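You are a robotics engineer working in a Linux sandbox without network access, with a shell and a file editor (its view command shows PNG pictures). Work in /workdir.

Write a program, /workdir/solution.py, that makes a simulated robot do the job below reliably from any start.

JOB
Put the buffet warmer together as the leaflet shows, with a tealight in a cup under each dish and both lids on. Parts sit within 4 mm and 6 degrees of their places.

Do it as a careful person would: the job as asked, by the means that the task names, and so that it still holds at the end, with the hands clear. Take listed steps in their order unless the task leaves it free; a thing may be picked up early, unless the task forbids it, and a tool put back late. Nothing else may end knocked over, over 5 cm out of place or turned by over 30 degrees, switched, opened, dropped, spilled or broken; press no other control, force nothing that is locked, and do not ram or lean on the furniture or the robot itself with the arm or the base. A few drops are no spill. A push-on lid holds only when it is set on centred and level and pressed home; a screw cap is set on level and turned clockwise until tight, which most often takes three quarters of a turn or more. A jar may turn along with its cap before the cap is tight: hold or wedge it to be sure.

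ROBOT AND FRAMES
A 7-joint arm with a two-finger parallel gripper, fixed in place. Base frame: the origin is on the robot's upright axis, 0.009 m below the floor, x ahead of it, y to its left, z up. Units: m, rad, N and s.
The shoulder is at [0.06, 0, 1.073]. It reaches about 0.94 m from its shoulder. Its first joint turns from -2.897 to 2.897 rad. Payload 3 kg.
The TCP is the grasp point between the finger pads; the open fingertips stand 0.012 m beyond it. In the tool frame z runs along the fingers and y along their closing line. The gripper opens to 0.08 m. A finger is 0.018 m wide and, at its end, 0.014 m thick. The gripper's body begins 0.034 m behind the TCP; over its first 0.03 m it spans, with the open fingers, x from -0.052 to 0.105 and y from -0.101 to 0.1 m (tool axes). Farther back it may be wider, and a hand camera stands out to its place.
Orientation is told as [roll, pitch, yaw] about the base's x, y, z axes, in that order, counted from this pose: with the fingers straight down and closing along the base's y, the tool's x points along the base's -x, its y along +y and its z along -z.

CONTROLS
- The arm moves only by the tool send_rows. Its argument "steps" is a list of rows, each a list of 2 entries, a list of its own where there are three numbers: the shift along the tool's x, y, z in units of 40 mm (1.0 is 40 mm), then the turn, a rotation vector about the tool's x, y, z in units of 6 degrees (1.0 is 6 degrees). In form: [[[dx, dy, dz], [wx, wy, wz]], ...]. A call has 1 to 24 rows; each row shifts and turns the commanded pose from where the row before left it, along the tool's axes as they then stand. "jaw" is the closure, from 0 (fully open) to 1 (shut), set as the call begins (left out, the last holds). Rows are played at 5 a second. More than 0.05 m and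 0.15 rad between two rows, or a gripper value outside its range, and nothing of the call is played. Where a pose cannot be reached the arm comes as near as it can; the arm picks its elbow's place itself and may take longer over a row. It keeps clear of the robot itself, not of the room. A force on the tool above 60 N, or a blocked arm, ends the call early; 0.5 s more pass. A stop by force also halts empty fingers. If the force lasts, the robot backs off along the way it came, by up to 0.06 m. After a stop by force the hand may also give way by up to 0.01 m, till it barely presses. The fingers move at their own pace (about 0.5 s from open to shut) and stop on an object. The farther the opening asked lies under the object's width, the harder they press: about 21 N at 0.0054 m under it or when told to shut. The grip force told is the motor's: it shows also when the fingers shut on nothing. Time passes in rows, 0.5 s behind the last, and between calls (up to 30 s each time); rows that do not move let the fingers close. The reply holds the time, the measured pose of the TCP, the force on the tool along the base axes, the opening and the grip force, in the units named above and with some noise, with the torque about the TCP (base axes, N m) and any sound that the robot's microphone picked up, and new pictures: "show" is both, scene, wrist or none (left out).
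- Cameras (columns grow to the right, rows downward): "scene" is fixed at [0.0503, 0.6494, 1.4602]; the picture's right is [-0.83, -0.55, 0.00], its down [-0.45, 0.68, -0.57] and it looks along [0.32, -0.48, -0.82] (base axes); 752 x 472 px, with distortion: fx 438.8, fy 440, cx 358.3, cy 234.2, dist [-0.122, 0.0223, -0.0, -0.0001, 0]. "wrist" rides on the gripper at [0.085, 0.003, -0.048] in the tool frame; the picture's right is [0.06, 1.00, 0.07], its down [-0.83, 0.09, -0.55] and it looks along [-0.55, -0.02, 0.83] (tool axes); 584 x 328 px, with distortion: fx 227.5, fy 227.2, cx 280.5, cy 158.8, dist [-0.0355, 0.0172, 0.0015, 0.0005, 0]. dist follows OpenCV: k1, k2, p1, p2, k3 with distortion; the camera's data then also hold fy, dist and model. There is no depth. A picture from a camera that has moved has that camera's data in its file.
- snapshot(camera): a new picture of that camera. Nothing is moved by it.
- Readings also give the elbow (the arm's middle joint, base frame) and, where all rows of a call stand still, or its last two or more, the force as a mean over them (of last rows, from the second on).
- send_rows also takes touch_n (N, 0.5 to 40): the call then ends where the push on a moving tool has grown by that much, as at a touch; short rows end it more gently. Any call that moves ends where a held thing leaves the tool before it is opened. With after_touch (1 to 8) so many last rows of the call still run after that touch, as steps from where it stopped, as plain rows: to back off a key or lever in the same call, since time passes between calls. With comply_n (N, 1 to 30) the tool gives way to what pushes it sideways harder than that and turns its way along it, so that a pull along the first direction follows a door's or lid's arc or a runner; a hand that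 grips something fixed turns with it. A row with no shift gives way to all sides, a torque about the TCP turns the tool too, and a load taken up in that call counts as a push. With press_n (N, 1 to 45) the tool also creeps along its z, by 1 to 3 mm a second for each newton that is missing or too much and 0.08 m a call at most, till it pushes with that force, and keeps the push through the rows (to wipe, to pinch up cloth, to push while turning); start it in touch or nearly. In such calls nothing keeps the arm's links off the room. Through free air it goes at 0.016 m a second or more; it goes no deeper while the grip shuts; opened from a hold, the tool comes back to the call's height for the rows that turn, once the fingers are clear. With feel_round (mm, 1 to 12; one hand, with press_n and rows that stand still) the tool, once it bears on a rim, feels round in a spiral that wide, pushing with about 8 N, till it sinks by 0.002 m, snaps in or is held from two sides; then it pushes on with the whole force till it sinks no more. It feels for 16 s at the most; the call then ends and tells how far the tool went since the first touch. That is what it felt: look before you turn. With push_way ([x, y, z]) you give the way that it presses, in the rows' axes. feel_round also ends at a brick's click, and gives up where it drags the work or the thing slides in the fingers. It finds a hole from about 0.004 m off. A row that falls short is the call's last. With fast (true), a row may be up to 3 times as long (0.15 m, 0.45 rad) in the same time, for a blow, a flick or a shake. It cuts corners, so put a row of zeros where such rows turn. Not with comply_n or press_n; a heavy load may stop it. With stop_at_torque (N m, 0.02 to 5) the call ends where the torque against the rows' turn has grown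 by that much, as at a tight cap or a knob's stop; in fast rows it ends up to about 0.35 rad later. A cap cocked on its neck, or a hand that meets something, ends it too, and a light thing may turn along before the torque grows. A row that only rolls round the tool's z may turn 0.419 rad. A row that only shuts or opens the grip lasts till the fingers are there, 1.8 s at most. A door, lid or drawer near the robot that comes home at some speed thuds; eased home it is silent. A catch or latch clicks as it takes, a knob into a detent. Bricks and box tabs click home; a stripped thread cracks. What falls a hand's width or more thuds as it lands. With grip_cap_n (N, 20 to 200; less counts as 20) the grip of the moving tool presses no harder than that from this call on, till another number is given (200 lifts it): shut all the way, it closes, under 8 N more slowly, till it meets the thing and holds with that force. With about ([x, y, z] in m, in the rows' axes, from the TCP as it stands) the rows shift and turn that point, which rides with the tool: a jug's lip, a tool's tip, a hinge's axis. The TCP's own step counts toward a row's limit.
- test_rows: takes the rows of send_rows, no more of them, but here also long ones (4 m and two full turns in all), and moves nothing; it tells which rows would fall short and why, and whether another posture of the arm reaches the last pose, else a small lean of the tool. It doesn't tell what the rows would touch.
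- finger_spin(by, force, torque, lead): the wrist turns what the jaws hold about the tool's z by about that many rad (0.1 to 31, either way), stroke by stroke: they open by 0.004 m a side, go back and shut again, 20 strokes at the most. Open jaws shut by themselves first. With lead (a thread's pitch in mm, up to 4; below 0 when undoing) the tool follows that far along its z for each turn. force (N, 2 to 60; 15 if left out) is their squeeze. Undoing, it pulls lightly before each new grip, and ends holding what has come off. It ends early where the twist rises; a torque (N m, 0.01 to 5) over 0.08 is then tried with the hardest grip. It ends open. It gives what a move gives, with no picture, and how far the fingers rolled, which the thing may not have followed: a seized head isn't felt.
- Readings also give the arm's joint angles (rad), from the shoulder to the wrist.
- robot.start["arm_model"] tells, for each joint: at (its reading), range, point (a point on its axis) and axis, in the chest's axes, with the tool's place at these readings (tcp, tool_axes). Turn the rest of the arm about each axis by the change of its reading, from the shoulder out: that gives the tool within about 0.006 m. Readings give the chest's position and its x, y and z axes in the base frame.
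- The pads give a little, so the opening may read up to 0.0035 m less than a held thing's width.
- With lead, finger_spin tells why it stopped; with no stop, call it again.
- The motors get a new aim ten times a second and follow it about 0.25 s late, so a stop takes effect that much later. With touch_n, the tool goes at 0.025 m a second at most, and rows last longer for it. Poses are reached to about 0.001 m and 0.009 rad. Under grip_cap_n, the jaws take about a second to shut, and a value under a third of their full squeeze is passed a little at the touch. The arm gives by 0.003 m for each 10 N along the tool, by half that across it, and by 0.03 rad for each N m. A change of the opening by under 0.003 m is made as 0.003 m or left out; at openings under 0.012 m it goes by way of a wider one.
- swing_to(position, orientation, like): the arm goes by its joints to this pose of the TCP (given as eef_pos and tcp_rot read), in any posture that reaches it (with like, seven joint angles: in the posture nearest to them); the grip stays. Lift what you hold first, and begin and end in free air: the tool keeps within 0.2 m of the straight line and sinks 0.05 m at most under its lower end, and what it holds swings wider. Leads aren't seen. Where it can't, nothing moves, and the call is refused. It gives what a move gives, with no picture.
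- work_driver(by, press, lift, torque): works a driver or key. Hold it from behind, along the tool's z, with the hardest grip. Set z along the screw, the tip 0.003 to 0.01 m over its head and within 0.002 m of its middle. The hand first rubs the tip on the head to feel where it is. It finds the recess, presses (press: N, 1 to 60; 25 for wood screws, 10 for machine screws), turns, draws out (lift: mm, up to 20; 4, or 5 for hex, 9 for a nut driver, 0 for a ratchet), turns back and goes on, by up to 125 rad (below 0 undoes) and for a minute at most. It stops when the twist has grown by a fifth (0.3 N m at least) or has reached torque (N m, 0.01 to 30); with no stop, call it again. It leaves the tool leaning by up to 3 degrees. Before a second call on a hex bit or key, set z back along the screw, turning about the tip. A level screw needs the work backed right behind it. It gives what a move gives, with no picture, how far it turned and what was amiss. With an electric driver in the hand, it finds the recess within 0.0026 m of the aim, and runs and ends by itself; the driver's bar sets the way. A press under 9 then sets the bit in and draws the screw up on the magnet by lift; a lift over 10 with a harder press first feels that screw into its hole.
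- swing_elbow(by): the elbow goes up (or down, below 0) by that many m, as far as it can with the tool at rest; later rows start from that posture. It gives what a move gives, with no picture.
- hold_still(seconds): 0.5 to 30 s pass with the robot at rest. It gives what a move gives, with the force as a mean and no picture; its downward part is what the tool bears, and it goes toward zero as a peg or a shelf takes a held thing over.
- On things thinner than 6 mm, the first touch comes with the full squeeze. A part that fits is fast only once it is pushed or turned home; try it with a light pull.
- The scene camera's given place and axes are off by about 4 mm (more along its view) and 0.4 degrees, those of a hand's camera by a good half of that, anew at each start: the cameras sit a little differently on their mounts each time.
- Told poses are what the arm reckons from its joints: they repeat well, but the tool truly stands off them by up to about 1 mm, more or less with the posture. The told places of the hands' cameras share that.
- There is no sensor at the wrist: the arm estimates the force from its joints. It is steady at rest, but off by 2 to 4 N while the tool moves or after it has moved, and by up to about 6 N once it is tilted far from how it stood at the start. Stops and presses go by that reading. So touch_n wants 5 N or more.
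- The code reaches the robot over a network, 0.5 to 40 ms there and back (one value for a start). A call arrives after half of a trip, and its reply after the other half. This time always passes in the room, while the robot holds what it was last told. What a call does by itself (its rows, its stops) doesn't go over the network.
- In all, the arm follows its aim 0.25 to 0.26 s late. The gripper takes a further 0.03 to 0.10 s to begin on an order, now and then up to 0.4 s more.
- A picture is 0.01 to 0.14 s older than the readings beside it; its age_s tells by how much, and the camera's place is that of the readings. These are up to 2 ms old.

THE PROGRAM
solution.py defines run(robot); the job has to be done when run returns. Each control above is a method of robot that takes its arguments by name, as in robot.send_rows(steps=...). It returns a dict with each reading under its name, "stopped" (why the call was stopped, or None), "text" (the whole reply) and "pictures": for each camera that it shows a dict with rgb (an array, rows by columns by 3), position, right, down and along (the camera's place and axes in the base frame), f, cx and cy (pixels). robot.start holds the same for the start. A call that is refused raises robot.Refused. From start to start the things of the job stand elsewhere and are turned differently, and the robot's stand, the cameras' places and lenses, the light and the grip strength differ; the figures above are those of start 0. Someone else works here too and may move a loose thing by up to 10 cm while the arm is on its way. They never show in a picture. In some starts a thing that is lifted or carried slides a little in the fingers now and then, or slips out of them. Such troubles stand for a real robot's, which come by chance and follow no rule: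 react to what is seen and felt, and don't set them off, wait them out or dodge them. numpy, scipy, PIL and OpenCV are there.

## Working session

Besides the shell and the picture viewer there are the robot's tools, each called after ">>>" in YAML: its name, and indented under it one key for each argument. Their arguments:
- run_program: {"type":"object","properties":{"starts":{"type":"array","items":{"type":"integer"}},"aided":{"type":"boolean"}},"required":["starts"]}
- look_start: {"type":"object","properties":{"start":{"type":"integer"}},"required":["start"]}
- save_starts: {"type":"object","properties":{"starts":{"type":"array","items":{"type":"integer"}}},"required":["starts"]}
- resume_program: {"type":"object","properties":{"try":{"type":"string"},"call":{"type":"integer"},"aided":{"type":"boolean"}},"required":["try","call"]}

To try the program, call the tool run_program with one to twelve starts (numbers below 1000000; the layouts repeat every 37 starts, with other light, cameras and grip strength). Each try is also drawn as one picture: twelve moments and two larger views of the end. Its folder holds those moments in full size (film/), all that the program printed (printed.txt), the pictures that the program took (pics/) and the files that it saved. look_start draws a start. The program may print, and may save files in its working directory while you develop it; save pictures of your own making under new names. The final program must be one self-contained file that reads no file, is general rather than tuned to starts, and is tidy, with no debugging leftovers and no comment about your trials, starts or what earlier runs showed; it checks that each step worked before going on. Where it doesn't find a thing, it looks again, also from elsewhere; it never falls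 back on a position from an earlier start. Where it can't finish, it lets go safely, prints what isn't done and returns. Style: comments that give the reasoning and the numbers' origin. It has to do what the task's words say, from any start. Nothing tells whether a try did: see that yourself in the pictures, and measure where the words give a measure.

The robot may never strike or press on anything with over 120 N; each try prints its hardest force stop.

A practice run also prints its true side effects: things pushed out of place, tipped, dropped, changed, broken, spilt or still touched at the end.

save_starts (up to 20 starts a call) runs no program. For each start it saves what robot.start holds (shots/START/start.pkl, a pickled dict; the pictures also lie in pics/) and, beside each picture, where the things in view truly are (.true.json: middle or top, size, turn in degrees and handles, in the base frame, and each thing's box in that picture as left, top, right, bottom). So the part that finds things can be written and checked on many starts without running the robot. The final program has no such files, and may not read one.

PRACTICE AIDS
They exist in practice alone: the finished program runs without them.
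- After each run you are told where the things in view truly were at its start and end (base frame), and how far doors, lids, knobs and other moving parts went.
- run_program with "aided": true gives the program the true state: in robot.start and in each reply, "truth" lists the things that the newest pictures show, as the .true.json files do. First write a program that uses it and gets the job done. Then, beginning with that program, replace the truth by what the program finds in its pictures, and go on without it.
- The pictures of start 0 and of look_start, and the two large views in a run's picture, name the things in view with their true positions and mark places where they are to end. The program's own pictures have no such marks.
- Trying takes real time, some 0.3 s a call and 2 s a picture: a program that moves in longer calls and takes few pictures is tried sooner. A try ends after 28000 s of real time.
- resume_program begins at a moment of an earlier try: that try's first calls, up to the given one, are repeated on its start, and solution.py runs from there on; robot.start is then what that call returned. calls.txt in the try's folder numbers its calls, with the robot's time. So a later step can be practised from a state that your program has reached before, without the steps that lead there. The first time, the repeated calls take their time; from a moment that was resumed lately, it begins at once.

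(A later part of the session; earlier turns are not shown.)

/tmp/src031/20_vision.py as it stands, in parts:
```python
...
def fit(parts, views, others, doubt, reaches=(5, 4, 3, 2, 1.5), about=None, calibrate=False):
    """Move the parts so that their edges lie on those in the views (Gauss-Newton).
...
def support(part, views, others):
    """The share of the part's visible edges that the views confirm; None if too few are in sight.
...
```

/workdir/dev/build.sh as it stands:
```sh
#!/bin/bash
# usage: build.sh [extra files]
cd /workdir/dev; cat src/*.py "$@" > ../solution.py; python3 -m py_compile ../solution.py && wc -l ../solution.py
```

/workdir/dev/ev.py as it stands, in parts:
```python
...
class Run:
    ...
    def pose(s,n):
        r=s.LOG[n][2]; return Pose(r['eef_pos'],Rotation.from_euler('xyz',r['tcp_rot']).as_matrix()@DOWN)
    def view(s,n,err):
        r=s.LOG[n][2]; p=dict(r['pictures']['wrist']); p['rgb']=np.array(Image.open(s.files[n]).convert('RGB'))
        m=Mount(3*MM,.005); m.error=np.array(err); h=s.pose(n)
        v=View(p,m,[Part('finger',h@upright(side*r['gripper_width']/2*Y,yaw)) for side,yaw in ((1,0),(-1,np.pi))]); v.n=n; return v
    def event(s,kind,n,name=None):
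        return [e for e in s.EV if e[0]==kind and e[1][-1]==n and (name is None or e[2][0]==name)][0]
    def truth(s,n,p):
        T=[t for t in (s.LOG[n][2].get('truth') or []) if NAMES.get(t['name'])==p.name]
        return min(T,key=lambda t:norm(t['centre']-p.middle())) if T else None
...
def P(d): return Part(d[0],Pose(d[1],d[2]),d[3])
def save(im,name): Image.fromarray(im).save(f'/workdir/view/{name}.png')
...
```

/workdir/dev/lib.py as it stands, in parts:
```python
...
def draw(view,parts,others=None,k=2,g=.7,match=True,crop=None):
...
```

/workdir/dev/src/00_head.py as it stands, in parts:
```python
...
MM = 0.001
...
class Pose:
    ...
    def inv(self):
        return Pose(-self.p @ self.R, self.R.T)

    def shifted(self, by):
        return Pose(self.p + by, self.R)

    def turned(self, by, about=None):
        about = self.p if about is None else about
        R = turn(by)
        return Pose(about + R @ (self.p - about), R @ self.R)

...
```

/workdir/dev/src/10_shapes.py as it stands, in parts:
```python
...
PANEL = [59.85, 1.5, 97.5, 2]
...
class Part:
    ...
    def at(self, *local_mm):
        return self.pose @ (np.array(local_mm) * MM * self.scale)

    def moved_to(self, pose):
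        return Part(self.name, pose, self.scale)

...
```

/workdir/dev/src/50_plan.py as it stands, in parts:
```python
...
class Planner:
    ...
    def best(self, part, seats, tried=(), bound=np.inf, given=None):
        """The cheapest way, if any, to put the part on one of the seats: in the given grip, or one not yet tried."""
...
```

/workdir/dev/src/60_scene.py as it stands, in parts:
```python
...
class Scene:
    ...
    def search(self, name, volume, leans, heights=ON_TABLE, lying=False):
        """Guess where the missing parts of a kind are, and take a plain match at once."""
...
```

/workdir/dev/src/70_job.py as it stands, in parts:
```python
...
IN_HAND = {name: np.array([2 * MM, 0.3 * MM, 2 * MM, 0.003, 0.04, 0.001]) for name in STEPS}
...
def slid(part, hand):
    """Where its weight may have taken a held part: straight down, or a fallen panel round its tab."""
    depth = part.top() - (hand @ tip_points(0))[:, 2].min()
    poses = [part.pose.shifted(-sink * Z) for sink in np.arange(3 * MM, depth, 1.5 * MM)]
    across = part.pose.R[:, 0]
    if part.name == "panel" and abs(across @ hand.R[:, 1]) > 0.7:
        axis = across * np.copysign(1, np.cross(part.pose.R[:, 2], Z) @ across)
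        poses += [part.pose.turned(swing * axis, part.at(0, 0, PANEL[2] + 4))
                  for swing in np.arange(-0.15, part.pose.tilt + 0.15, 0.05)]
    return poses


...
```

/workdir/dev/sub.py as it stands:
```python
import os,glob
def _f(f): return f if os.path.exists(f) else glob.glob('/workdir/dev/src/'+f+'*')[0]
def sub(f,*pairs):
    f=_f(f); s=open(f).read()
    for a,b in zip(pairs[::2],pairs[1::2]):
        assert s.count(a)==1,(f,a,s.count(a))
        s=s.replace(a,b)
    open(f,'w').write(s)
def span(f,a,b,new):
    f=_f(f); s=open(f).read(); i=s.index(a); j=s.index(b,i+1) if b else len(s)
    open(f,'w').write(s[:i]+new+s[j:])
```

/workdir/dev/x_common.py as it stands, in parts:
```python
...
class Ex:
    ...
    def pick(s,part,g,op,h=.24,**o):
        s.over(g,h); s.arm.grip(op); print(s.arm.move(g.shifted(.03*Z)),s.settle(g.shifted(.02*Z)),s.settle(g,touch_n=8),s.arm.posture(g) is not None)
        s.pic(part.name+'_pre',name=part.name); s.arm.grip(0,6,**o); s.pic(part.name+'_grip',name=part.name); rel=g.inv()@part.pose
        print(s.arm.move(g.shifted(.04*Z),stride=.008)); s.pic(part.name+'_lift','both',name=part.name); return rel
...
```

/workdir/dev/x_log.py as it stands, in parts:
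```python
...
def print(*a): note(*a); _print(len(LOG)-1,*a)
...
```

```bash
cd /workdir/runs; awk '$1>=325 && $1<=440' 036_start118/notes.txt | cut -c1-220; echo ------; awk '$1>=128 && $1<=512' 036_start119/notes.txt | cut -c1-230
```

```text
325 track cup 2 0.64 [0.8, 0.0, -0.0] err [0.6, -0.1, -0.3] tilt 0.0/0
325 track frame 2 0.93 [0.0, -0.0, 0.0] err [-0.1, 0.4, 0.2] tilt 0.1/0
325   seat frame [-0.5, 1.1, 0.3] tilt 0.1 yaw -0.1
331 track dish 2 0.92 [0.0, -0.0, 0.0] err [-0.1, -0.1, -0.2] tilt 0.2/0
331 PICK dish cost 0.08 [-45.0, 0.0, 50.9] lean [0. 0. 0.] q [ 1.13  0.98  0.    1.23 -0.    0.93 -1.09] ('frame', 0)
336 track dish 1 0.88 [-0.2, 0.0, -0.0] err [-0.3, -0.1, -0.2] tilt 0.2/0
344   held 0.0121 23.9 [ 1.187  0.986 -0.093  1.229  0.099  0.934 -1.143]
346   in hand dish [-0.0, 0.7, -0.6] [ 1.8 -0.7  0. ] foot [-0.7, -1.0, -2.0] 0.0121 err [-0.1, -0.1, 0.6] tilt 0.6/0 before err [-0.0, -0.6, -1.4] tilt 2.3/0
347    send_rows stopped in row 6: the held thing left the tool; the commanded pose is  [0.3856, 0.6789, 0.956] [0.0, 1.0, -3.1] 0.0
347 Setback: the part slipped out of the fingers.
349 STOCK
358 track dish 4 0.13 [0.0, 0.0, 0.0] err [28.2, 23.1, 129.5] tilt 0.6/72
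383 stock: missing ['dish'] [] 48s
388 track dish 2 0.97 [-0.0, -0.0, -0.0] err [-0.1, -0.5, -0.2] tilt 0.1/0
388 PICK dish cost 0.11 [-45.0, 0.0, 50.9] lean [0. 0. 0.] q [ 1.23  0.62  0.    1.91 -0.    0.61  1.37] ('frame', 0)
392 track dish 1 0.86 [0.0, 0.1, 0.1] err [-0.1, -0.4, -0.1] tilt 0.1/0
399   held 0.0121 23.6 [ 1.482  0.642 -0.262  1.902  0.26   0.63   1.199]
401   in hand dish [0.1, -0.6, -0.2] [-1.6 -0.3 -0. ] foot [-0.2, 0.8, -1.5] 0.0121 err [0.4, -0.5, 0.1] tilt 0.7/1 before err [0.3, -0.7, -1.4] tilt 2.2/1
405   in hand dish [0.1, -0.0, 0.2] [ 0.5 -0.   0. ] foot [0.1, -0.5, 0.6] 0.0121 err [-0.2, 0.2, -0.2] tilt 4.9/5 before err [-0.3, 0.6, 0.3] tilt 4.4/5
405 track frame 1 0.90 [-0.1, -0.1, 0.1] err [-0.2, 0.3, -0.0] tilt 0.0/0
409   down True [-0.0, -0.3, 0.8] [ 1.4 -1.   0.2]
418 track dish 2 0.90 [-0.0, -0.0, -0.0] err [0.4, 0.1, -0.2] tilt 0.4/0
418   seat dish [-1.2, -0.2, -0.1] tilt 0.4 yaw -0.1
418 Setback: no dish is in sight.
420 STOCK
428 track dish 4 0.82 [0.6, 3.4, 0.9] err [-16.5, 13.5, -48.4] tilt 3.5/0
428 stock: missing [] [('dish', 'err [-16.5, 13.5, -48.4] tilt 3.5/0')] 4s
433 Setback: the dish cannot be made out.
435 STOCK
------
128 track tealight 2 0.98 [-0.0, -0.0, -0.0] err [-0.6, -0.3, 0.2] tilt 0.6/0
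128   seat tealight [-0.3, 0.4, 0.7] tilt 0.6 yaw -30.0
134 track tealight 2 0.90 [-0.0, -0.0, -0.0] err [-0.6, -0.6, -0.1] tilt 1.4/0
134 PICK tealight cost 0.04 [0.0, 0.0, 21.3] lean [0. 0. 0.] q [ 0.5   0.66  0.    1.98 -0.03  0.52 -0.13] ('cup', 0)
138 track tealight 1 0.83 [0.3, 0.7, 0.0] err [-0.3, 0.1, -0.1] tilt 1.4/0
141   held 0.034 27.6 [ 0.77   0.684 -0.26   1.97   0.286  0.545 -0.349]
142    send_rows stopped in row 5: the held thing left the tool; the commanded pose is  [0.5879, 0.2868, 0.791] [-1.3, 0.7, 0.0] 0.0
142 Setback: the part slipped out of the fingers.
144 STOCK
152 track tealight 4 0.30 [0.0, 0.0, 0.0] err [-0.1, 1.6, 24.2] tilt 1.4/0
152 stock: missing [] [('tealight', 'err [-0.8, -0.0, 0.4] tilt 1.7/0')] 1s
158 track tealight 2 0.92 [-0.0, 0.0, 0.0] err [-0.4, 0.2, 0.3] tilt 0.9/0
158 PICK tealight cost 0.06 [0.0, 0.0, 21.3] lean [0. 0. 0.] q [ 0.5   0.66  0.    1.99 -0.02  0.51 -0.86] ('cup', 0)
162 track tealight 1 0.94 [-0.0, 0.1, 0.0] err [-0.4, 0.3, 0.3] tilt 0.9/0
170   held 0.0337 27.1 [ 0.796  0.688 -0.284  1.974  0.339  0.538 -1.105]
172   in hand tealight [-0.1, -0.1, 0.3] [ 0.1 -1.4  0. ] foot [-0.6, -0.1, 0.3] 0.0337 err [-0.4, 0.2, -0.2] tilt 0.5/0 before err [-0.5, -0.1, 0.1] tilt 0.9/0
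176   in hand tealight [0.4, 0.2, -0.4] [-0.  -0.3  0. ] foot [0.3, 0.2, -0.4] 0.0337 err [-0.5, -0.3, -0.2] tilt 0.4/1 before err [-0.2, -0.0, -0.5] tilt 0.3/1
176 track cup 1 0.95 [0.1, 0.3, 0.0] err [-0.2, -0.1, 0.2] tilt 0.0/0
178   down True [-0.3, -0.4, -0.2] [-0.4 -0.5 -0.7]
187 track tealight 2 0.95 [-1.3, -1.7, 0.9] err [-1.1, -0.5, 0.4] tilt 2.2/0
187 track tealight 2 0.95 [-0.0, 0.0, 0.0] err [-1.1, -0.5, 0.4] tilt 2.3/0
187   seat tealight [-1.3, -0.0, 0.8] tilt 2.3 yaw -57.3
193 track panel 2 0.89 [0.0, 0.0, -0.0] err [0.0, -0.7, 0.5] tilt 0.2/0
193 PICK panel cost 0.20 [0.0, 0.0, 82.3] lean [0. 0. 0.] q [ 0.68  0.84  0.    1.44 -0.    0.87  1.25] ('base', 0)
197 track panel 1 0.79 [-0.1, 0.2, -0.0] err [-0.1, -0.5, 0.5] tilt 0.2/0
205   held 0.0027 26.7 [ 1.103  0.937 -0.557  1.421  0.546  0.941  0.969]
207   in hand panel [0.6, 0.1, 0.0] [ 0.1 -0.2  0. ] foot [0.4, -0.0, 0.0] 0.0027 err [-0.5, 0.2, -0.3] tilt 0.3/0 before err [-0.1, -0.1, -0.2] tilt 0.1/0
208    send_rows stopped in row 3: the held thing left the tool; the commanded pose is  [0.6215, 0.4559, 0.8804] [0.2, -0.3, 0.5] 0.0
208 Setback: the part slipped out of the fingers.
210 STOCK
218 track panel 4 0.06 [0.0, 0.0, 0.0] err [31.6, 22.8, 83.3] tilt 0.3/84
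218 track panel 4 0.17 [0.0, 0.0, 0.0] err [12.1, -24.1, 31.8] tilt 0.2/84
218 stock: missing [] [('panel', 'err [-0.8, -0.3, 0.1] tilt 90.1/90'), ('panel', 'err [-0.3, 0.3, 0.3] tilt 83.3/84')] 15s
223 track panel 2 0.85 [-0.0, -0.0, -0.0] err [-0.2, 0.6, -0.0] tilt 83.2/84
223 PICK panel cost 1.98 [-31.5, 9.4, 100.9] lean [ 0. 60. -0.] q [ 0.81  0.78  0.    1.68  0.19  0.28 -0.32] ('base', 0)
227 track panel 1 0.57 [-0.7, -1.1, 0.0] err [-1.2, -0.3, -0.0] tilt 83.2/84
235   held 0.0197 26.3 [ 0.724  0.672  0.082  2.059  0.831  0.023 -1.009]
237   in hand panel [-3.7, -0.0, 1.3] [-0.2 17.4 -0. ] foot [17.6, 0.2, 23.5] 0.0197 err [-1.2, -0.6, -0.0] tilt 65.8/66 before err [0.5, 1.8, 13.9] tilt 83.2/66
239   in hand panel [0.0, 0.0, 0.0] [0. 0. 0.] foot [0.0, 0.0, 0.0] 0.0197 err [13.7, 17.4, 24.6] tilt 65.7/24 before err [13.7, 17.4, 24.6] tilt 65.7/24
241   in hand panel [0.0, 0.0, 0.0] [-0.  0.  0.] foot [0.0, 0.0, 0.0] 0.0197 err [14.1, 18.3, 22.7] tilt 62.9/21 before err [14.1, 18.3, 22.7] tilt 62.9/21
242    send_rows stopped in row 13: the held thing left the tool; the commanded pose is [0.4257, 0.5302, 0.9368] [-1.3, 0.3, -0.5] 0.0
242 Setback: the part slipped out of the fingers.
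244 STOCK
252 track tealight 4 0.80 [0.7, 1.9, -0.0] err [-0.6, 0.1, -0.3] tilt 0.0/0
252 track panel 4 0.13 [0.0, 0.0, 0.0] err [14.9, 20.1, 126.3] tilt 28.5/84
252 stock: missing [] [('panel', 'err [-1.2, -0.9, 0.3] tilt 84.2/84')] 8s
257 track frame 2 0.47 [0.0, 0.0, 0.0] err [10.9, 10.1, 0.5] tilt 0.0/0
257 track panel 2 0.89 [-0.0, 0.0, -0.0] err [-1.0, -0.7, 0.2] tilt 84.5/84
257 PICK panel cost 2.27 [-31.5, 9.5, 100.1] lean [  0. -55.   0.] q [ 1.11  1.07  0.    1.14 -0.54  1.26 -0.29] ('base', 0)
261 track panel 1 0.62 [0.1, 0.1, 0.0] err [-0.6, -0.6, 0.2] tilt 84.5/84
265   held 0.0197 27.2 [ 1.367  1.115 -0.414  1.161 -0.141  1.196 -0.456]
267   in hand panel [2.1, 0.1, 1.2] [ -0.1 -15.8   0. ] foot [-18.6, 0.3, 19.6] 0.0197 err [-0.2, -0.6, -0.3] tilt 69.4/70 before err [-3.0, -4.6, 12.0] tilt 84.6/70
269   in hand panel [5.5, -0.4, 4.8] [  0.3 -38.    0. ] foot [-58.9, -0.8, 22.6] 0.0197 err [-0.5, 0.0, -0.2] tilt 34.3/35 before err [-4.8, -20.1, 22.2] tilt 69.3/35
271   in hand panel [-0.0, -0.1, -0.2] [-0.  -0.1  0. ] foot [-0.3, -0.0, -0.2] 0.0197 err [-0.3, 0.2, 0.4] tilt 21.5/22 before err [-0.3, -0.0, 0.3] tilt 21.7/22
275   in hand panel [0.3, 0.3, 0.2] [ 0.1 -0.3  0. ] foot [-0.2, 0.2, 0.2] 0.0197 err [-0.7, 0.2, 0.5] tilt 0.4/0 before err [-0.8, -0.0, 0.7] tilt 0.1/0
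275 track base 1 0.98 [0.6, 0.3, 0.0] err [0.1, -0.3, -0.0] tilt 0.1/0
277    send_rows stopped in row 9: the force on the tool changed by as much as was aske [0.5279, 0.5041, 0.8696] [-0.9, -0.2, -0.1] 0.0197
278   down False [-0.1, -0.1, 15.3] [-0.6 -0.1 -0.8]
280   in hand panel [-0.0, -0.3, -0.0] [ 0.8  0.2 -0. ] foot [0.3, -1.8, 0.4] 0.0197 err [-0.7, -0.7, 0.2] tilt 0.8/1 before err [0.1, 0.1, 0.6] tilt 0.1/1
280 track base 1 0.95 [0.0, -0.2, 0.0] err [0.2, -0.5, -0.0] tilt 0.1/0
283    send_rows stopped in row 15: the force on the tool changed by as much as was ask [0.5285, 0.5032, 0.8591] [-0.2, 0.4, 3.3] 0.0
284 Setback: the part slipped out of the fingers.
286 STOCK
294 track panel 4 0.96 [-6.3, -8.8, 4.5] err [-1.2, 0.2, -0.2] tilt 101.0/101
294 track panel 4 0.84 [1.3, 2.3, -5.6] err [-0.1, -0.4, 0.5] tilt 1.9/2
294 stock: missing [] [] 2s
299 track panel 2 0.85 [-0.8, 0.3, 0.1] err [-0.3, -0.7, 0.6] tilt 1.9/2
299   seat panel [-0.9, -1.2, 0.5] tilt 1.9 yaw -0.1
304 track panel 2 0.89 [-3.3, -2.0, -4.0] err [-5.3, -2.6, -3.8] tilt 99.0/101
304 track panel 2 0.90 [0.4, -0.1, -0.3] err [-0.1, -0.7, 0.2] tilt 2.2/2
304 PICK panel cost 0.07 [0.0, 0.0, 75.8] lean [0. 0. 0.] q [ 0.84  0.84  0.    1.47 -0.05  0.83 -0.12] ('base', 0)
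308 track panel 1 0.74 [0.3, 0.2, -0.0] err [0.2, -0.5, 0.2] tilt 2.2/2
314   held 0.0027 26.7 [ 1.148  0.888 -0.403  1.449  0.361  0.874 -0.347]
328 track panel 2 0.56 [-0.5, 0.2, -0.0] err [-0.3, -0.5, 2.8] tilt 0.7/0
328 track panel 2 0.84 [-0.0, -0.5, -2.3] err [-0.7, -0.5, 0.5] tilt 0.1/0
333 track panel 2 0.89 [2.8, 1.3, 4.3] err [-1.1, -0.1, -0.0] tilt 100.7/101
333 track panel 2 0.89 [0.0, 0.0, 0.0] err [-1.1, -0.0, 0.0] tilt 100.7/101
333 PICK panel cost 4.70 [31.5, 11.4, 97.2] lean [  0. 110.  -0.] q [ 0.56  0.72  0.    1.85 -0.1   0.72 -0.32] ('board', 0)
337 track panel 1 0.87 [0.0, -0.4, 0.0] err [-1.3, -0.3, 0.0] tilt 100.7/101
340   held 0.0197 27.0 [ 0.983  0.785 -0.438  1.845  0.375  0.754 -0.616]
342   in hand panel [-4.4, 0.0, -0.7] [ 0.  17.8  0. ] foot [-6.4, 0.0, 29.6] 0.0197 err [-1.1, -0.7, 0.3] tilt 82.9/82 before err [-1.7, -1.7, 15.0] tilt 100.8/82
345   in hand panel [-0.0, -0.0, -0.0] [0. 0. 0.] foot [-0.0, -0.0, 0.0] 0.0197 err [12.9, 22.4, 37.2] tilt 82.9/25 before err [12.9, 22.4, 37.2] tilt 82.9/25
347   in hand panel [-0.0, 0.0, -0.0] [0. 0. 0.] foot [-0.0, 0.0, 0.0] 0.0197 err [9.3, 16.0, 57.6] tilt 112.2/30 before err [9.3, 16.0, 57.6] tilt 112.2/30
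347 Setback: the panel hangs so that it cannot be set in.
356    send_rows stopped in row 1: the force on the tool changed by as much as was aske [0.5726, 0.314, 0.7598] [0.1, -0.2, -0.4] 0.0197
357   down False [-1.8, -0.4, 22.7] [-0.5 -0.2 -1.4]
364    send_rows stopped in row 4: the force on the tool changed by as much as was aske [0.5728, 0.3142, 0.7595] [1.5, 0.1, 0.9] 0.0197
365   down False [-0.1, 0.1, 22.5] [ 1.3 -0.2 -0.2]
373    send_rows stopped in row 1: the force on the tool changed by as much as was aske [0.572, 0.3152, 0.7598] [0.2, 0.5, 3.5] 0.0197
374   down False [-3.1, 0.6, 21.5] [0.3 0.5 1.1]
382    send_rows stopped in row 1: the force on the tool changed by as much as was aske [0.5746, 0.3135, 0.7596] [0.1, 0.7, 0.7] 0.0197
383   down False [-0.0, -2.0, 22.7] [ 0.3  0.7 -0.7]
391    send_rows stopped in row 1: the force on the tool changed by as much as was aske [0.5715, 0.3159, 0.7594] [0.0, -0.5, 3.2] 0.0197
392   down False [-2.3, 1.2, 22.6] [ 0.9 -1.2 -0.3]
396 STOCK
404 track panel 4 0.47 [0.0, 0.0, 0.0] err [-1.2, -2.7, 23.1] tilt 112.1/90
404 stock: missing [] [('panel', 'err [-0.6, -0.6, -0.0] tilt 89.9/90')] 5s
409 track panel 2 0.97 [-0.0, -0.0, 0.0] err [-0.5, -0.6, 0.6] tilt 89.9/90
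409 PICK panel cost 8.22 [-31.5, 12.7, 95.0] lean [  0. -60.   0.] q [0.68 0.73 0.   1.82 1.02 0.16 1.88] ('base', 0)
413 track panel 1 0.94 [0.1, 0.0, -0.0] err [-0.4, -0.5, 0.6] tilt 89.9/90
421   held 0.0194 26.6 [ 0.347  0.719  0.206  2.264 -0.339 -0.311 -3.283]
423   in hand panel [2.8, -0.2, 2.9] [  0.1 -14.8  -0. ] foot [-14.7, -0.4, 20.2] 0.0197 err [-0.7, -0.6, 0.2] tilt 75.2/75 before err [0.1, -0.0, 12.3] tilt 90.0/75
424    send_rows stopped in row 9: the held thing left the tool; the commanded pose is  [0.5243, 0.3604, 0.8508] [1.0, -0.2, 0.2] 0.0
424 Setback: the part slipped out of the fingers.
426 STOCK
435 track panel 4 0.17 [0.0, 0.0, 0.0] err [1.8, 20.2, 79.2] tilt 75.1/90
435 stock: missing [] [('panel', 'err [-1.2, -0.3, -0.1] tilt 90.0/90')] 5s
440 track panel 2 0.95 [0.0, -0.0, -0.0] err [-0.9, -0.3, 0.4] tilt 90.0/90
440 PICK panel cost 10.67 [31.5, 12.7, 95.0] lean [  0. -60.   0.] q [0.57 0.68 0.   1.98 1.46 0.28 1.17] ('base', 0)
443    swing_to  [0.5826, 0.3045, 0.8978] [1.2, -0.1, 1.3] 0.0262
445 track panel 1 0.91 [0.5, -0.1, -0.0] err [-0.6, -0.3, 0.3] tilt 90.0/90
452    send_rows stopped in row 4: the force on the tool changed by as much as was aske [0.5829, 0.3032, 0.7602] [1.8, 0.1, 1.6] 0.0262
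453   held 0.0194 27.1 [0.393 0.682 0.192 2.016 1.459 0.183 1.096]
455   in hand panel [2.3, 0.3, 2.5] [  0.1 -14.7  -0. ] foot [-15.4, 0.2, 19.6] 0.0197 err [-0.6, -0.6, -0.2] tilt 75.4/75 before err [0.1, 1.1, 11.8] tilt 90.1/75
456    send_rows stopped in row 9: the held thing left the tool; the commanded pose is  [0.5832, 0.3035, 0.8475] [0.1, -0.3, 0.5] 0.0
456 Setback: the part slipped out of the fingers.
458 STOCK
460 Setback: the hand's aim is out of reach.
462 STOCK
463    swing_to  [0.58, 0.3111, 0.9688] [0.1, 0.9, -0.3] 0.0796
472 track panel 4 0.14 [0.0, 0.0, 0.0] err [-5.4, -7.8, 75.7] tilt 75.4/90
472 stock: missing [] [('panel', 'err [-1.5, -0.9, -0.0] tilt 90.0/90')] 5s
477 track panel 2 0.98 [-0.0, -0.0, -0.0] err [-1.1, -0.9, 0.4] tilt 90.1/90
477 PICK panel cost 11.55 [31.5, 12.7, 95.0] lean [  0. -60.   0.] q [0.58 0.7  0.   1.96 1.44 0.28 1.2 ] ('base', 0)
480    swing_to  [0.5862, 0.3092, 0.8985] [-0.7, 0.5, 0.7] 0.0262
482 track panel 1 0.93 [0.3, 0.1, -0.0] err [-0.8, -0.8, 0.4] tilt 90.1/90
485   held 0.0197 27.0 [0.412 0.695 0.183 1.995 1.457 0.178 1.114]
487   in hand panel [2.8, 0.2, 2.2] [ -0.2 -14.4   0. ] foot [-14.4, 0.4, 19.0] 0.0197 err [-0.5, -0.6, -0.1] tilt 75.7/76 before err [-0.2, 0.8, 11.1] tilt 90.1/76
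490   in hand panel [5.7, 0.7, 11.4] [ -0.7 -51.9   0.5] foot [-79.3, 2.0, 29.1] 0.0197 err [-0.1, -0.5, -0.3] tilt 23.8/25 before err [9.4, 23.2, 31.2] tilt 75.7/25
492   in hand panel [0.1, -0.3, -0.0] [-0.2 -0.3  0. ] foot [-0.6, 0.1, -0.0] 0.0197 err [-0.7, -0.7, -0.0] tilt 13.5/14 before err [-0.5, -0.6, 0.1] tilt 13.9/14
492 Setback: the panel hangs so that it cannot be set in.
496   down True [0.0, 0.1, 0.4] [0.9 0.5 1.1]
500 STOCK
502 Setback: the hand's aim is out of reach.
504 STOCK
506 Setback: the hand's aim is out of reach.
508 STOCK
510 Setback: the hand's aim is out of reach.
512 STOCK
```

View /workdir/runs/036_start118/film.png

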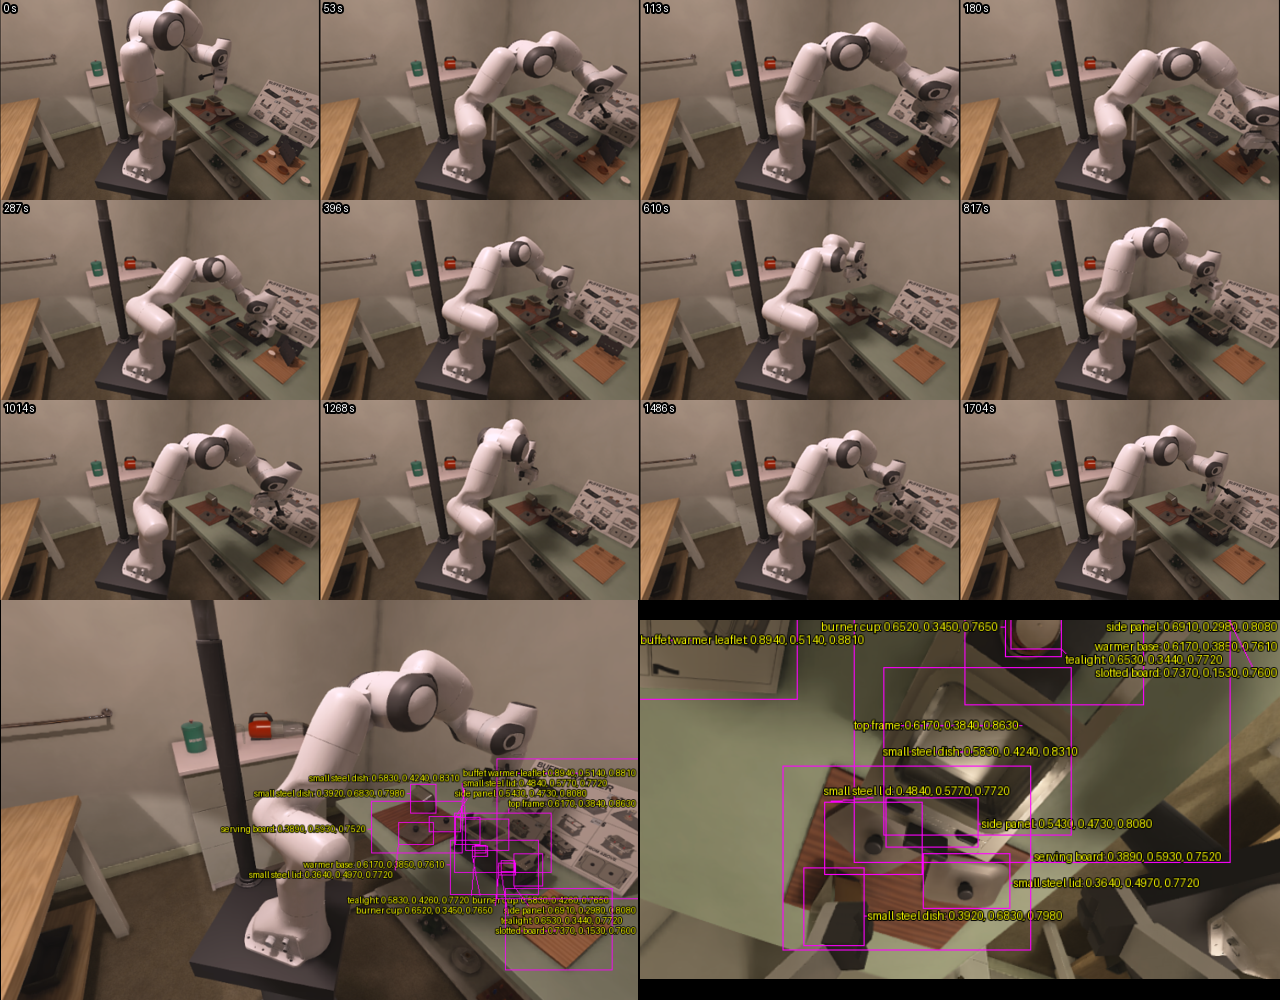

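```bash
cd /workdir/dev; cat > t44.py <<'E'
import glob,re,collections
n=0; rows=[]
for f in sorted(glob.glob('/workdir/runs/0*_start*/notes.txt')):
    L=open(f).read().split('\n')
    if not any('survey' in l for l in L): continue
    n+=1; pick=None
    for i,l in enumerate(L):
        if 'PICK' in l: pick=l
        if 'left the tool' in l and pick:
            z=re.search(r'\[([\d.-]+), ([\d.-]+), ([\d.-]+)\]',l)
            nm=pick.split()[2]; tab='tab' if nm=='panel' and re.search(r'\[-?3\d\.\d, ',pick) else ''
            t=[re.search(r'tilt [\d.]+/(\d+)',m) for m in L[i:i+12] if 'track '+nm+' 4' in m]
            rows.append((nm+tab,f.split('/')[3][1:].replace('_start',':'),int(float(z.group(3))*100),t[0].group(1) if t and t[0] else '?'))
print(n)
for k in sorted(set(r[0] for r in rows)): print(k,' '.join('%s z%d t%s |'%r[1:] for r in rows if r[0]==k))
E
python3 t44.py; python3 - <<'E'
import pickle,numpy as np
LOG,EV=pickle.load(open('/workdir/runs/036_start119/log.pkl','rb'))
for i in list(range(456,464))+list(range(492,505)):
    n,k,r=LOG[i]; print(i,n,len(k.get('steps',[])),r['eef_pos'],r['tcp_rot'],r['joint angles'],(r['stopped'] or '')[:50])
print(LOG[502][2]['text'][:600])
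E
```

```text
99
cup 12:17 z84 t0 | 12:5 z83 t0 | 12:5 z79 t0 | 20:15 z79 t13 | 20:53 z81 t7 | 20:55 z88 t0 | 28:45 z77 t0 | 28:74 z80 t0 | 31:78 z78 t0 | 31:85 z78 t0 | 33:111 z80 t0 | 33:88 z79 t0 | 33:93 z84 t0 | 36:121 z77 t0 | 36:121 z88 t12 |
dish 20:37 z96 t8 | 20:53 z93 t6 | 31:83 z91 t0 | 31:83 z92 t0 | 33:88 z93 t0 | 36:118 z95 t72 |
frame 20:42 z89 t0 | 28:45 z85 t0 |
lid 14:6 z92 t0 | 28:41 z88 t0 | 31:86 z93 t0 | 31:86 z94 t0 | 33:89 z88 t0 |
panel 14:11 z95 t4 | 31:81 z87 t78 | 31:87 z87 t0 | 33:111 z98 t4 | 33:89 z86 t79 | 33:93 z86 t0 | 36:119 z88 t84 | 36:120 z91 t0 |
paneltab 28:45 z78 t90 | 28:45 z78 t90 | 28:45 z78 t90 | 28:45 z84 t90 | 28:45 z79 t90 | 28:45 z84 t90 | 28:45 z84 t90 | 28:45 z83 t90 | 36:119 z93 t84 | 36:119 z85 t90 | 36:119 z84 t90 |
tealight 12:17 z90 t0 | 12:19 z81 t163 | 14:11 z84 t0 | 14:19 z89 t0 | 28:74 z91 t180 | 33:89 z88 t0 | 36:119 z79 t0 | 36:120 z84 t14 |
456 send_rows 24 [0.5832, 0.3035, 0.8475] [-0.007, 0.527, -2.0] [0.468, 0.456, 0.099, 2.149, 1.204, 0.267, 1.408] stopped in row 9: the held thing left the tool; th
457 send_rows 10 [0.5829, 0.3032, 0.968] [-0.009, 0.527, -2.0] [0.553, 0.185, -0.033, 2.227, 0.836, 0.422, 1.799] 
458 send_rows 3 [0.5829, 0.3031, 0.968] [-0.009, 0.527, -2.0] [0.553, 0.185, -0.033, 2.227, 0.836, 0.422, 1.799] 
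459 send_rows 24 [0.5798, 0.3114, 0.9686] [-0.007, 0.476, -2.477] [1.89, 0.894, -1.452, 2.187, 1.503, 0.831, 2.079] 
460 send_rows 22 [0.5798, 0.311, 0.9687] [-0.007, 0.476, -2.479] [1.89, 0.892, -1.452, 2.189, 1.501, 0.831, 2.079] 
461 send_rows 2 [0.5798, 0.311, 0.9687] [-0.007, 0.476, -2.479] [1.89, 0.892, -1.452, 2.189, 1.501, 0.831, 2.079] 
462 send_rows 3 [0.5798, 0.3109, 0.9687] [-0.007, 0.476, -2.479] [1.89, 0.892, -1.452, 2.189, 1.501, 0.831, 2.079] 
463 swing_to 0 [0.58, 0.3111, 0.9688] [-0.007, 0.475, -2.48] [0.517, 0.176, 0.042, 2.313, 0.255, 0.187, -3.487] 
492 send_rows 2 [0.5879, 0.309, 0.9779] [-0.007, 0.354, -2.004] [1.018, 0.23, -0.52, 2.14, 0.597, 0.592, 2.061] 
493 send_rows 6 [0.6167, 0.3794, 0.8948] [-0.007, 0.354, -2.004] [0.955, 0.539, -0.386, 1.911, 0.773, 0.534, 2.014] 
494 send_rows 2 [0.6167, 0.379, 0.8754] [-0.007, 0.354, -2.004] [0.935, 0.574, -0.36, 1.904, 0.806, 0.506, 1.983] 
495 send_rows 2 [0.6167, 0.3791, 0.8747] [-0.007, 0.353, -2.003] [0.935, 0.576, -0.36, 1.904, 0.806, 0.506, 1.981] 
496 send_rows 16 [0.617, 0.3793, 0.8544] [-0.008, 0.354, -2.004] [0.911, 0.616, -0.33, 1.89, 0.841, 0.48, 1.95] 
497 send_rows 4 [0.617, 0.3793, 0.8534] [-0.004, 0.347, -2.003] [0.918, 0.62, -0.337, 1.888, 0.831, 0.482, 1.96] 
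498 send_rows 6 [0.6165, 0.3789, 0.8935] [-0.004, 0.345, -2.002] [0.953, 0.541, -0.386, 1.911, 0.759, 0.534, 2.025] 
499 send_rows 6 [0.6158, 0.3788, 0.9681] [-0.005, 0.349, -2.004] [1.159, 0.454, -0.634, 1.902, 0.737, 0.682, 2.077] 
500 send_rows 3 [0.6159, 0.3787, 0.9679] [-0.005, 0.349, -2.004] [1.159, 0.454, -0.634, 1.902, 0.737, 0.682, 2.077] 
501 send_rows 24 [0.6126, 0.3781, 0.9673] [-0.007, 0.333, -2.253] [1.726, 1.274, -1.559, 1.868, 1.585, 1.309, 2.073] 
502 send_rows 19 [0.6125, 0.3792, 0.9685] [-0.005, 0.332, -2.253] [1.726, 1.274, -1.559, 1.864, 1.583, 1.311, 2.077] 
503 send_rows 2 [0.6125, 0.3791, 0.9684] [-0.007, 0.332, -2.253] [1.726, 1.274, -1.559, 1.866, 1.583, 1.311, 2.077] 
504 send_rows 3 [0.6125, 0.3791, 0.9684] [-0.007, 0.332, -2.253] [1.726, 1.274, -1.559, 1.866, 1.583, 1.311, 2.077] 
clock: 954.2
eef_pos: [0.6125, 0.3792, 0.9685]
tcp_rot: [-0.005, 0.332, -2.253]
contact_force: [0.1, -0.4, 1.2]
wrist_torque: [0.05, -0.04, 0.14]
gripper_width: 0.0799
grasp_force: 0.1
joint angles: [1.726, 1.274, -1.559, 1.864, 1.583, 1.311, 2.077]
elbow: [0.094, 0.3122, 1.165]
out of reach, approached as far as the arm can: row 1 (row 1: joint 7 at its end (1 is at the shoulder); short by 0.002 m and 0.122 rad)
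joints allow a turn about the tool's z of: [0.0, -5.76]
chest position: [-0.0001, -0.0001, 1.0731]
chest axes: [[1.0, 0.0, 0.0], [0.0, 1.0, 0.0], [0.0, 0.0, 1.0]]
```

```bash
cd /workdir/dev; python3 ev.py 036_start119:hand:237 036_start119:hand:239 036_start119:hand:241 036_start119:hand:342 036_start119:hand:345 036_start119:hand:347; cat ev.py | head -60
```

```text
from lib import *
from PIL import Image
class Run:
    def __init__(s,run):
        s.dir=f'/workdir/runs/{run}'; s.LOG,s.EV=pickle.load(open(s.dir+'/log.pkl','rb'))
        s.files=dict(zip([n for n,l in enumerate(s.LOG) if 'wrist' in l[2]['pictures']],sorted(glob.glob(s.dir+'/pics/*_wrist.png'),key=lambda f:int(os.path.basename(f).split('_')[0]))))
    def pose(s,n):
        r=s.LOG[n][2]; return Pose(r['eef_pos'],Rotation.from_euler('xyz',r['tcp_rot']).as_matrix()@DOWN)
    def view(s,n,err):
        r=s.LOG[n][2]; p=dict(r['pictures']['wrist']); p['rgb']=np.array(Image.open(s.files[n]).convert('RGB'))
        m=Mount(3*MM,.005); m.error=np.array(err); h=s.pose(n)
        v=View(p,m,[Part('finger',h@upright(side*r['gripper_width']/2*Y,yaw)) for side,yaw in ((1,0),(-1,np.pi))]); v.n=n; return v
    def event(s,kind,n,name=None):
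        return [e for e in s.EV if e[0]==kind and e[1][-1]==n and (name is None or e[2][0]==name)][0]
    def truth(s,n,p):
        T=[t for t in (s.LOG[n][2].get('truth') or []) if NAMES.get(t['name'])==p.name]
        return min(T,key=lambda t:norm(t['centre']-p.middle())) if T else None
if os.path.exists('/workdir/view/ev.png'): os.remove('/workdir/view/ev.png')
def P(d): return Part(d[0],Pose(d[1],d[2]),d[3])
def save(im,name): Image.fromarray(im).save(f'/workdir/view/{name}.png')
if __name__=='__main__':
    ims=[]
    for a in sys.argv[1:]:
        run,kind,n,*nm=a.split(':'); R=Run(run); e=R.event(kind,int(n),*nm); p=P(e[3]); O=[P(d) for d in e[4]]
        for m in e[1]: ims.append(draw(R.view(m,e[5]),[p],O,k=1.5))
    if len(ims)%2: ims.append(ims[0]*0)
    save(np.vstack([np.hstack(ims[i:i+2]) for i in range(0,len(ims),2)]),'ev')
```

View /workdir/view/ev.png

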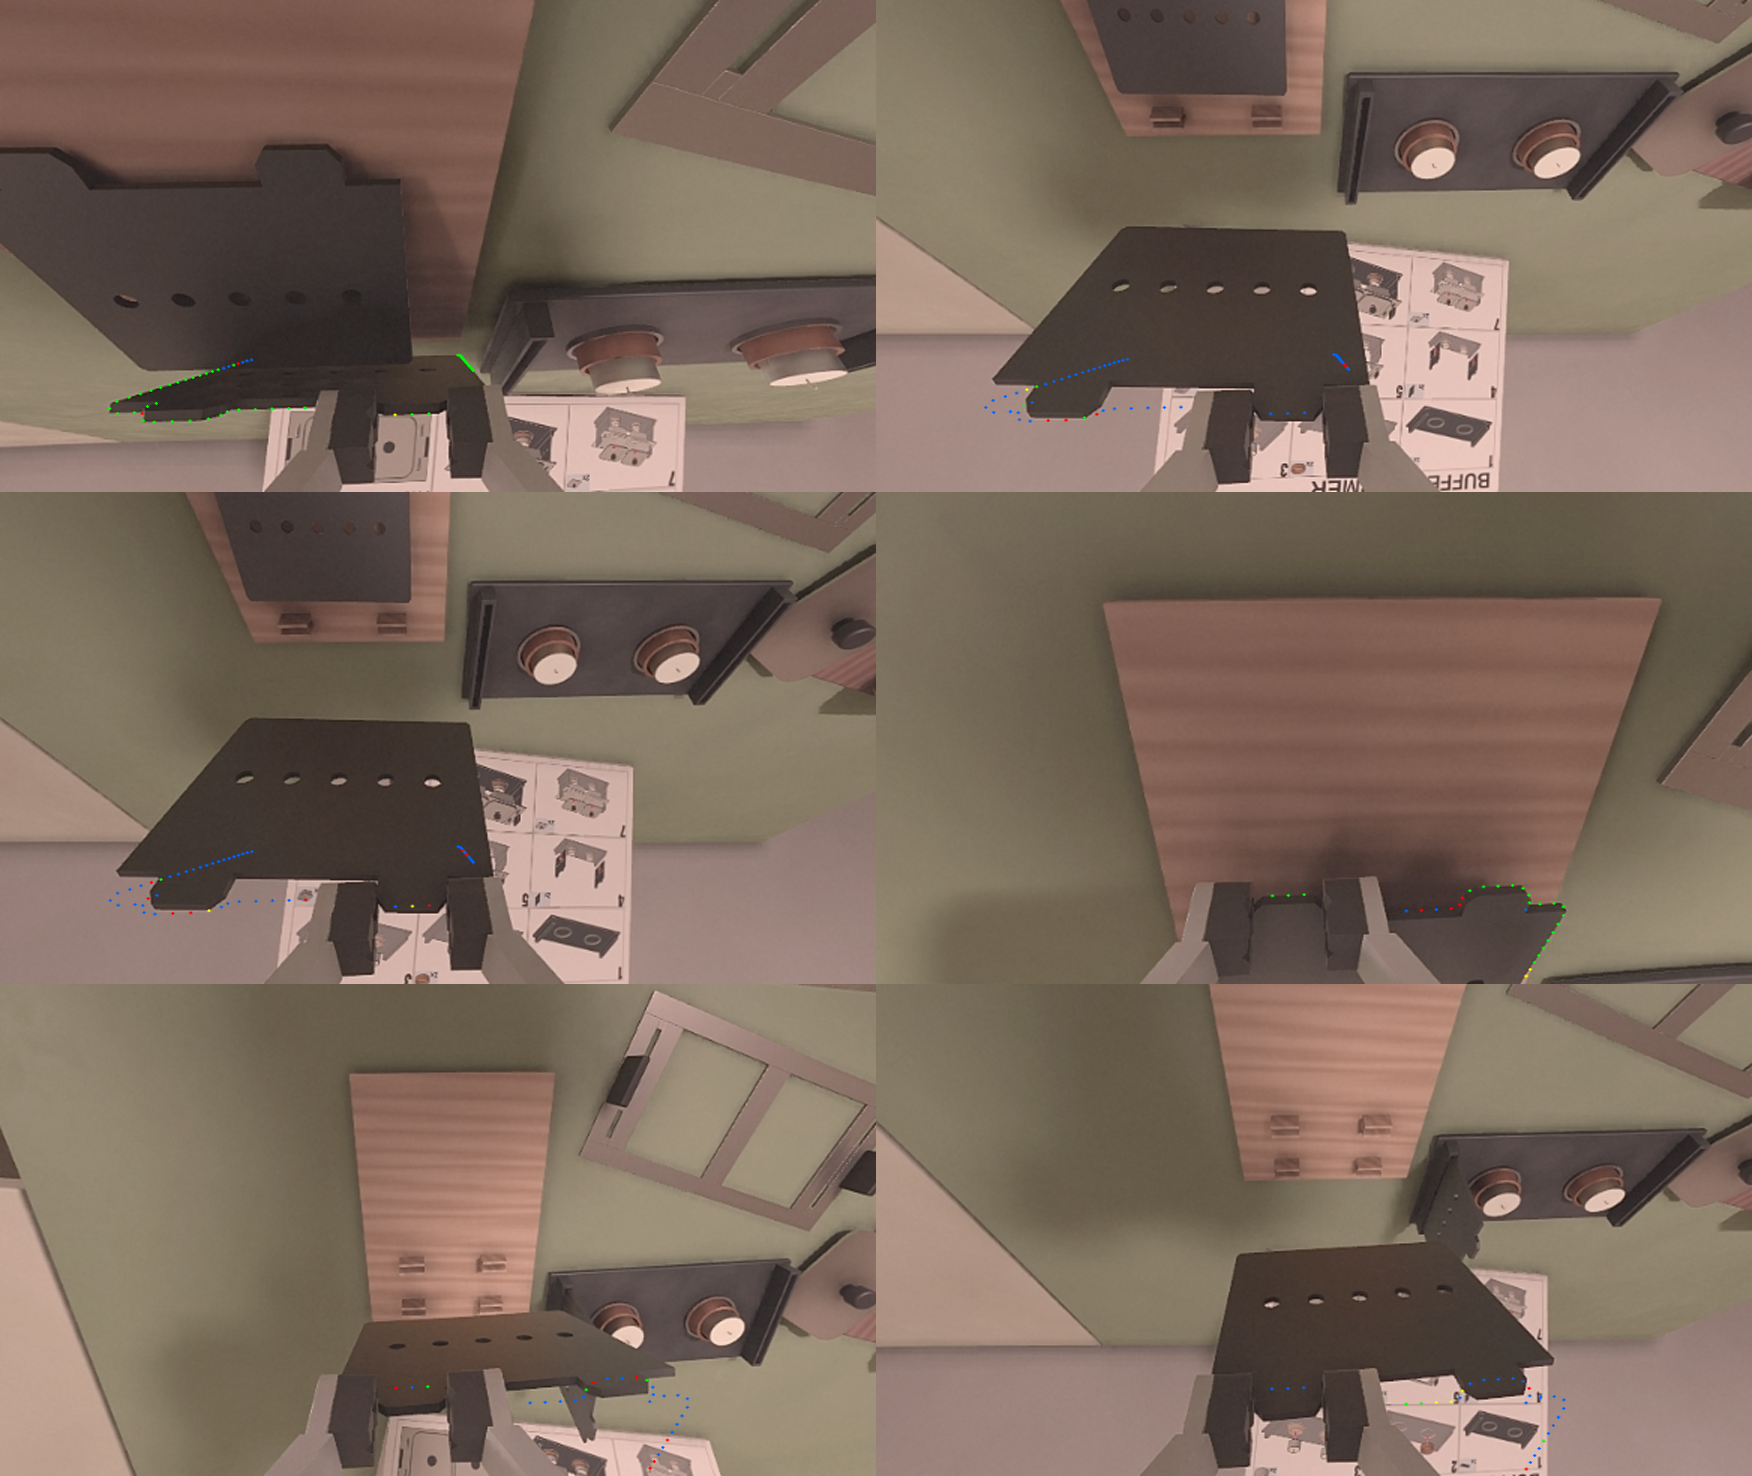

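```bash
cd /workdir/dev; cat > t45.py <<'E'
from ev import *
ims=[]
for a in sys.argv[1:]:
    run,n=a.split(':'); n=int(n); R=Run(run); e=R.event('hand',n); p=P(e[2]); O=[P(d) for d in e[4]]; v=R.view(n,e[5]); h=R.pose(n)
    out=[]; best=(0,p)
    for s in slid(p,h):
        t=p.moved_to(s); fit([t],[v],O,IN_HAND['panel'],about=h); sh=support(t,[v],O) or 0
        out.append('%d>%d:%.2f'%(np.degrees(s.tilt),np.degrees(t.pose.tilt),sh))
        if sh>best[0]: best=(sh,t)
    print(n,R.truth(n,p)['tilt'],' '.join(out)); print(' pivot in hand',(h.inv()@p.at(0,0,PANEL[2]+4))*1000)
    ims.append(draw(v,[best[1]],O,k=1.5))
if len(ims)%2: ims.append(ims[0]*0)
save(np.vstack([np.hstack(ims[i:i+2]) for i in range(0,len(ims),2)]),'ev')
E
python3 t45.py 036_start119:239 036_start119:345
```

```text
239 24 65>65:0.18 65>65:0.13 65>65:0.17 74>73:0.15 71>71:0.20 68>68:0.12 65>65:0.14 62>63:0.14 59>60:0.13 57>58:0.12 54>53:0.12 51>51:0.13 48>48:0.13 45>43:0.16 42>43:0.16 39>39:0.19 37>39:0.19 34>33:0.18 31>29:0.23 28>25:0.49 25>25:0.49 22>25:0.50 19>25:0.50 17>14:0.32 14>13:0.33 11>12:0.33 8>9:0.24 5>7:0.24 2>3:0.26 0>0:0.16 3>2:0.14 5>5:0.21
 pivot in hand [ -1.654  -31.4618  13.0096]
345 25 82>85:0.20 91>92:0.15 88>87:0.13 85>85:0.13 82>81:0.20 80>81:0.19 77>79:0.14 74>72:0.06 71>69:0.13 68>70:0.15 65>67:0.12 62>61:0.11 59>62:0.21 57>58:0.21 54>55:0.21 51>48:0.17 48>46:0.20 45>46:0.20 42>43:0.20 39>38:0.24 37>38:0.23 34>34:0.21 31>31:0.16 28>30:0.25 25>24:0.43 22>24:0.40 19>24:0.38 16>19:0.36 14>13:0.27 11>12:0.25 8>8:0.24 5>6:0.27 2>3:0.28 0>1:0.26 3>2:0.23 5>5:0.24
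 pivot in hand [-8.1974 31.465  11.1838]
```

View /workdir/view/ev.png

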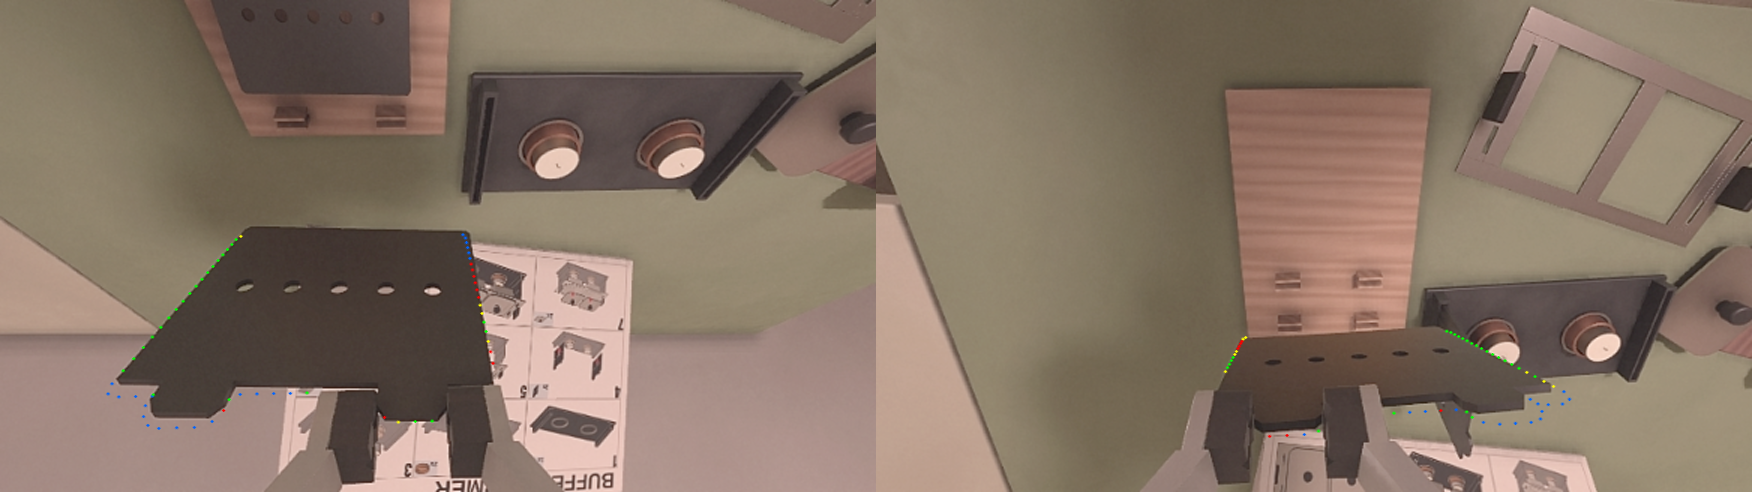

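```bash
cd /workdir/dev; cat > /tmp/e.py <<'E'
from sub import *
sub('70','''        poses += [part.pose.turned(swing * axis, part.at(0, 0, PANEL[2] + 4))
                  for swing in np.arange(-0.15, part.pose.tilt + 0.15, 0.05)]''',
'''        poses += [part.pose.turned(swing * axis, part.at(0, 0, PANEL[2] + 4)).shifted(-sink * Z)
                  for sink in (0, 3 * MM, 6 * MM) for swing in np.arange(-0.15, part.pose.tilt + 0.15, 0.05)]''')
E
PYTHONPATH=. python3 /tmp/e.py; ./build.sh x_log.py; python3 t45.py 036_start119:239 036_start119:345 | tr ' ' '\n' | grep -E ':0.[5-9]|^[0-9]+$' | tr '\n' ' '
```

```text
2107 ../solution.py
239 24 22>25:0.50 19>25:0.50 31>25:0.59 28>25:0.60 25>25:0.60 22>25:0.61 19>25:0.62 17>25:0.62 31>25:0.57 28>25:0.59 25>25:0.59 22>25:0.60 345 25 25>24:0.67 22>24:0.68 19>21:0.57 28>24:0.66 25>24:0.67 22>24:0.68 19>20:0.61 16>18:0.58 
```

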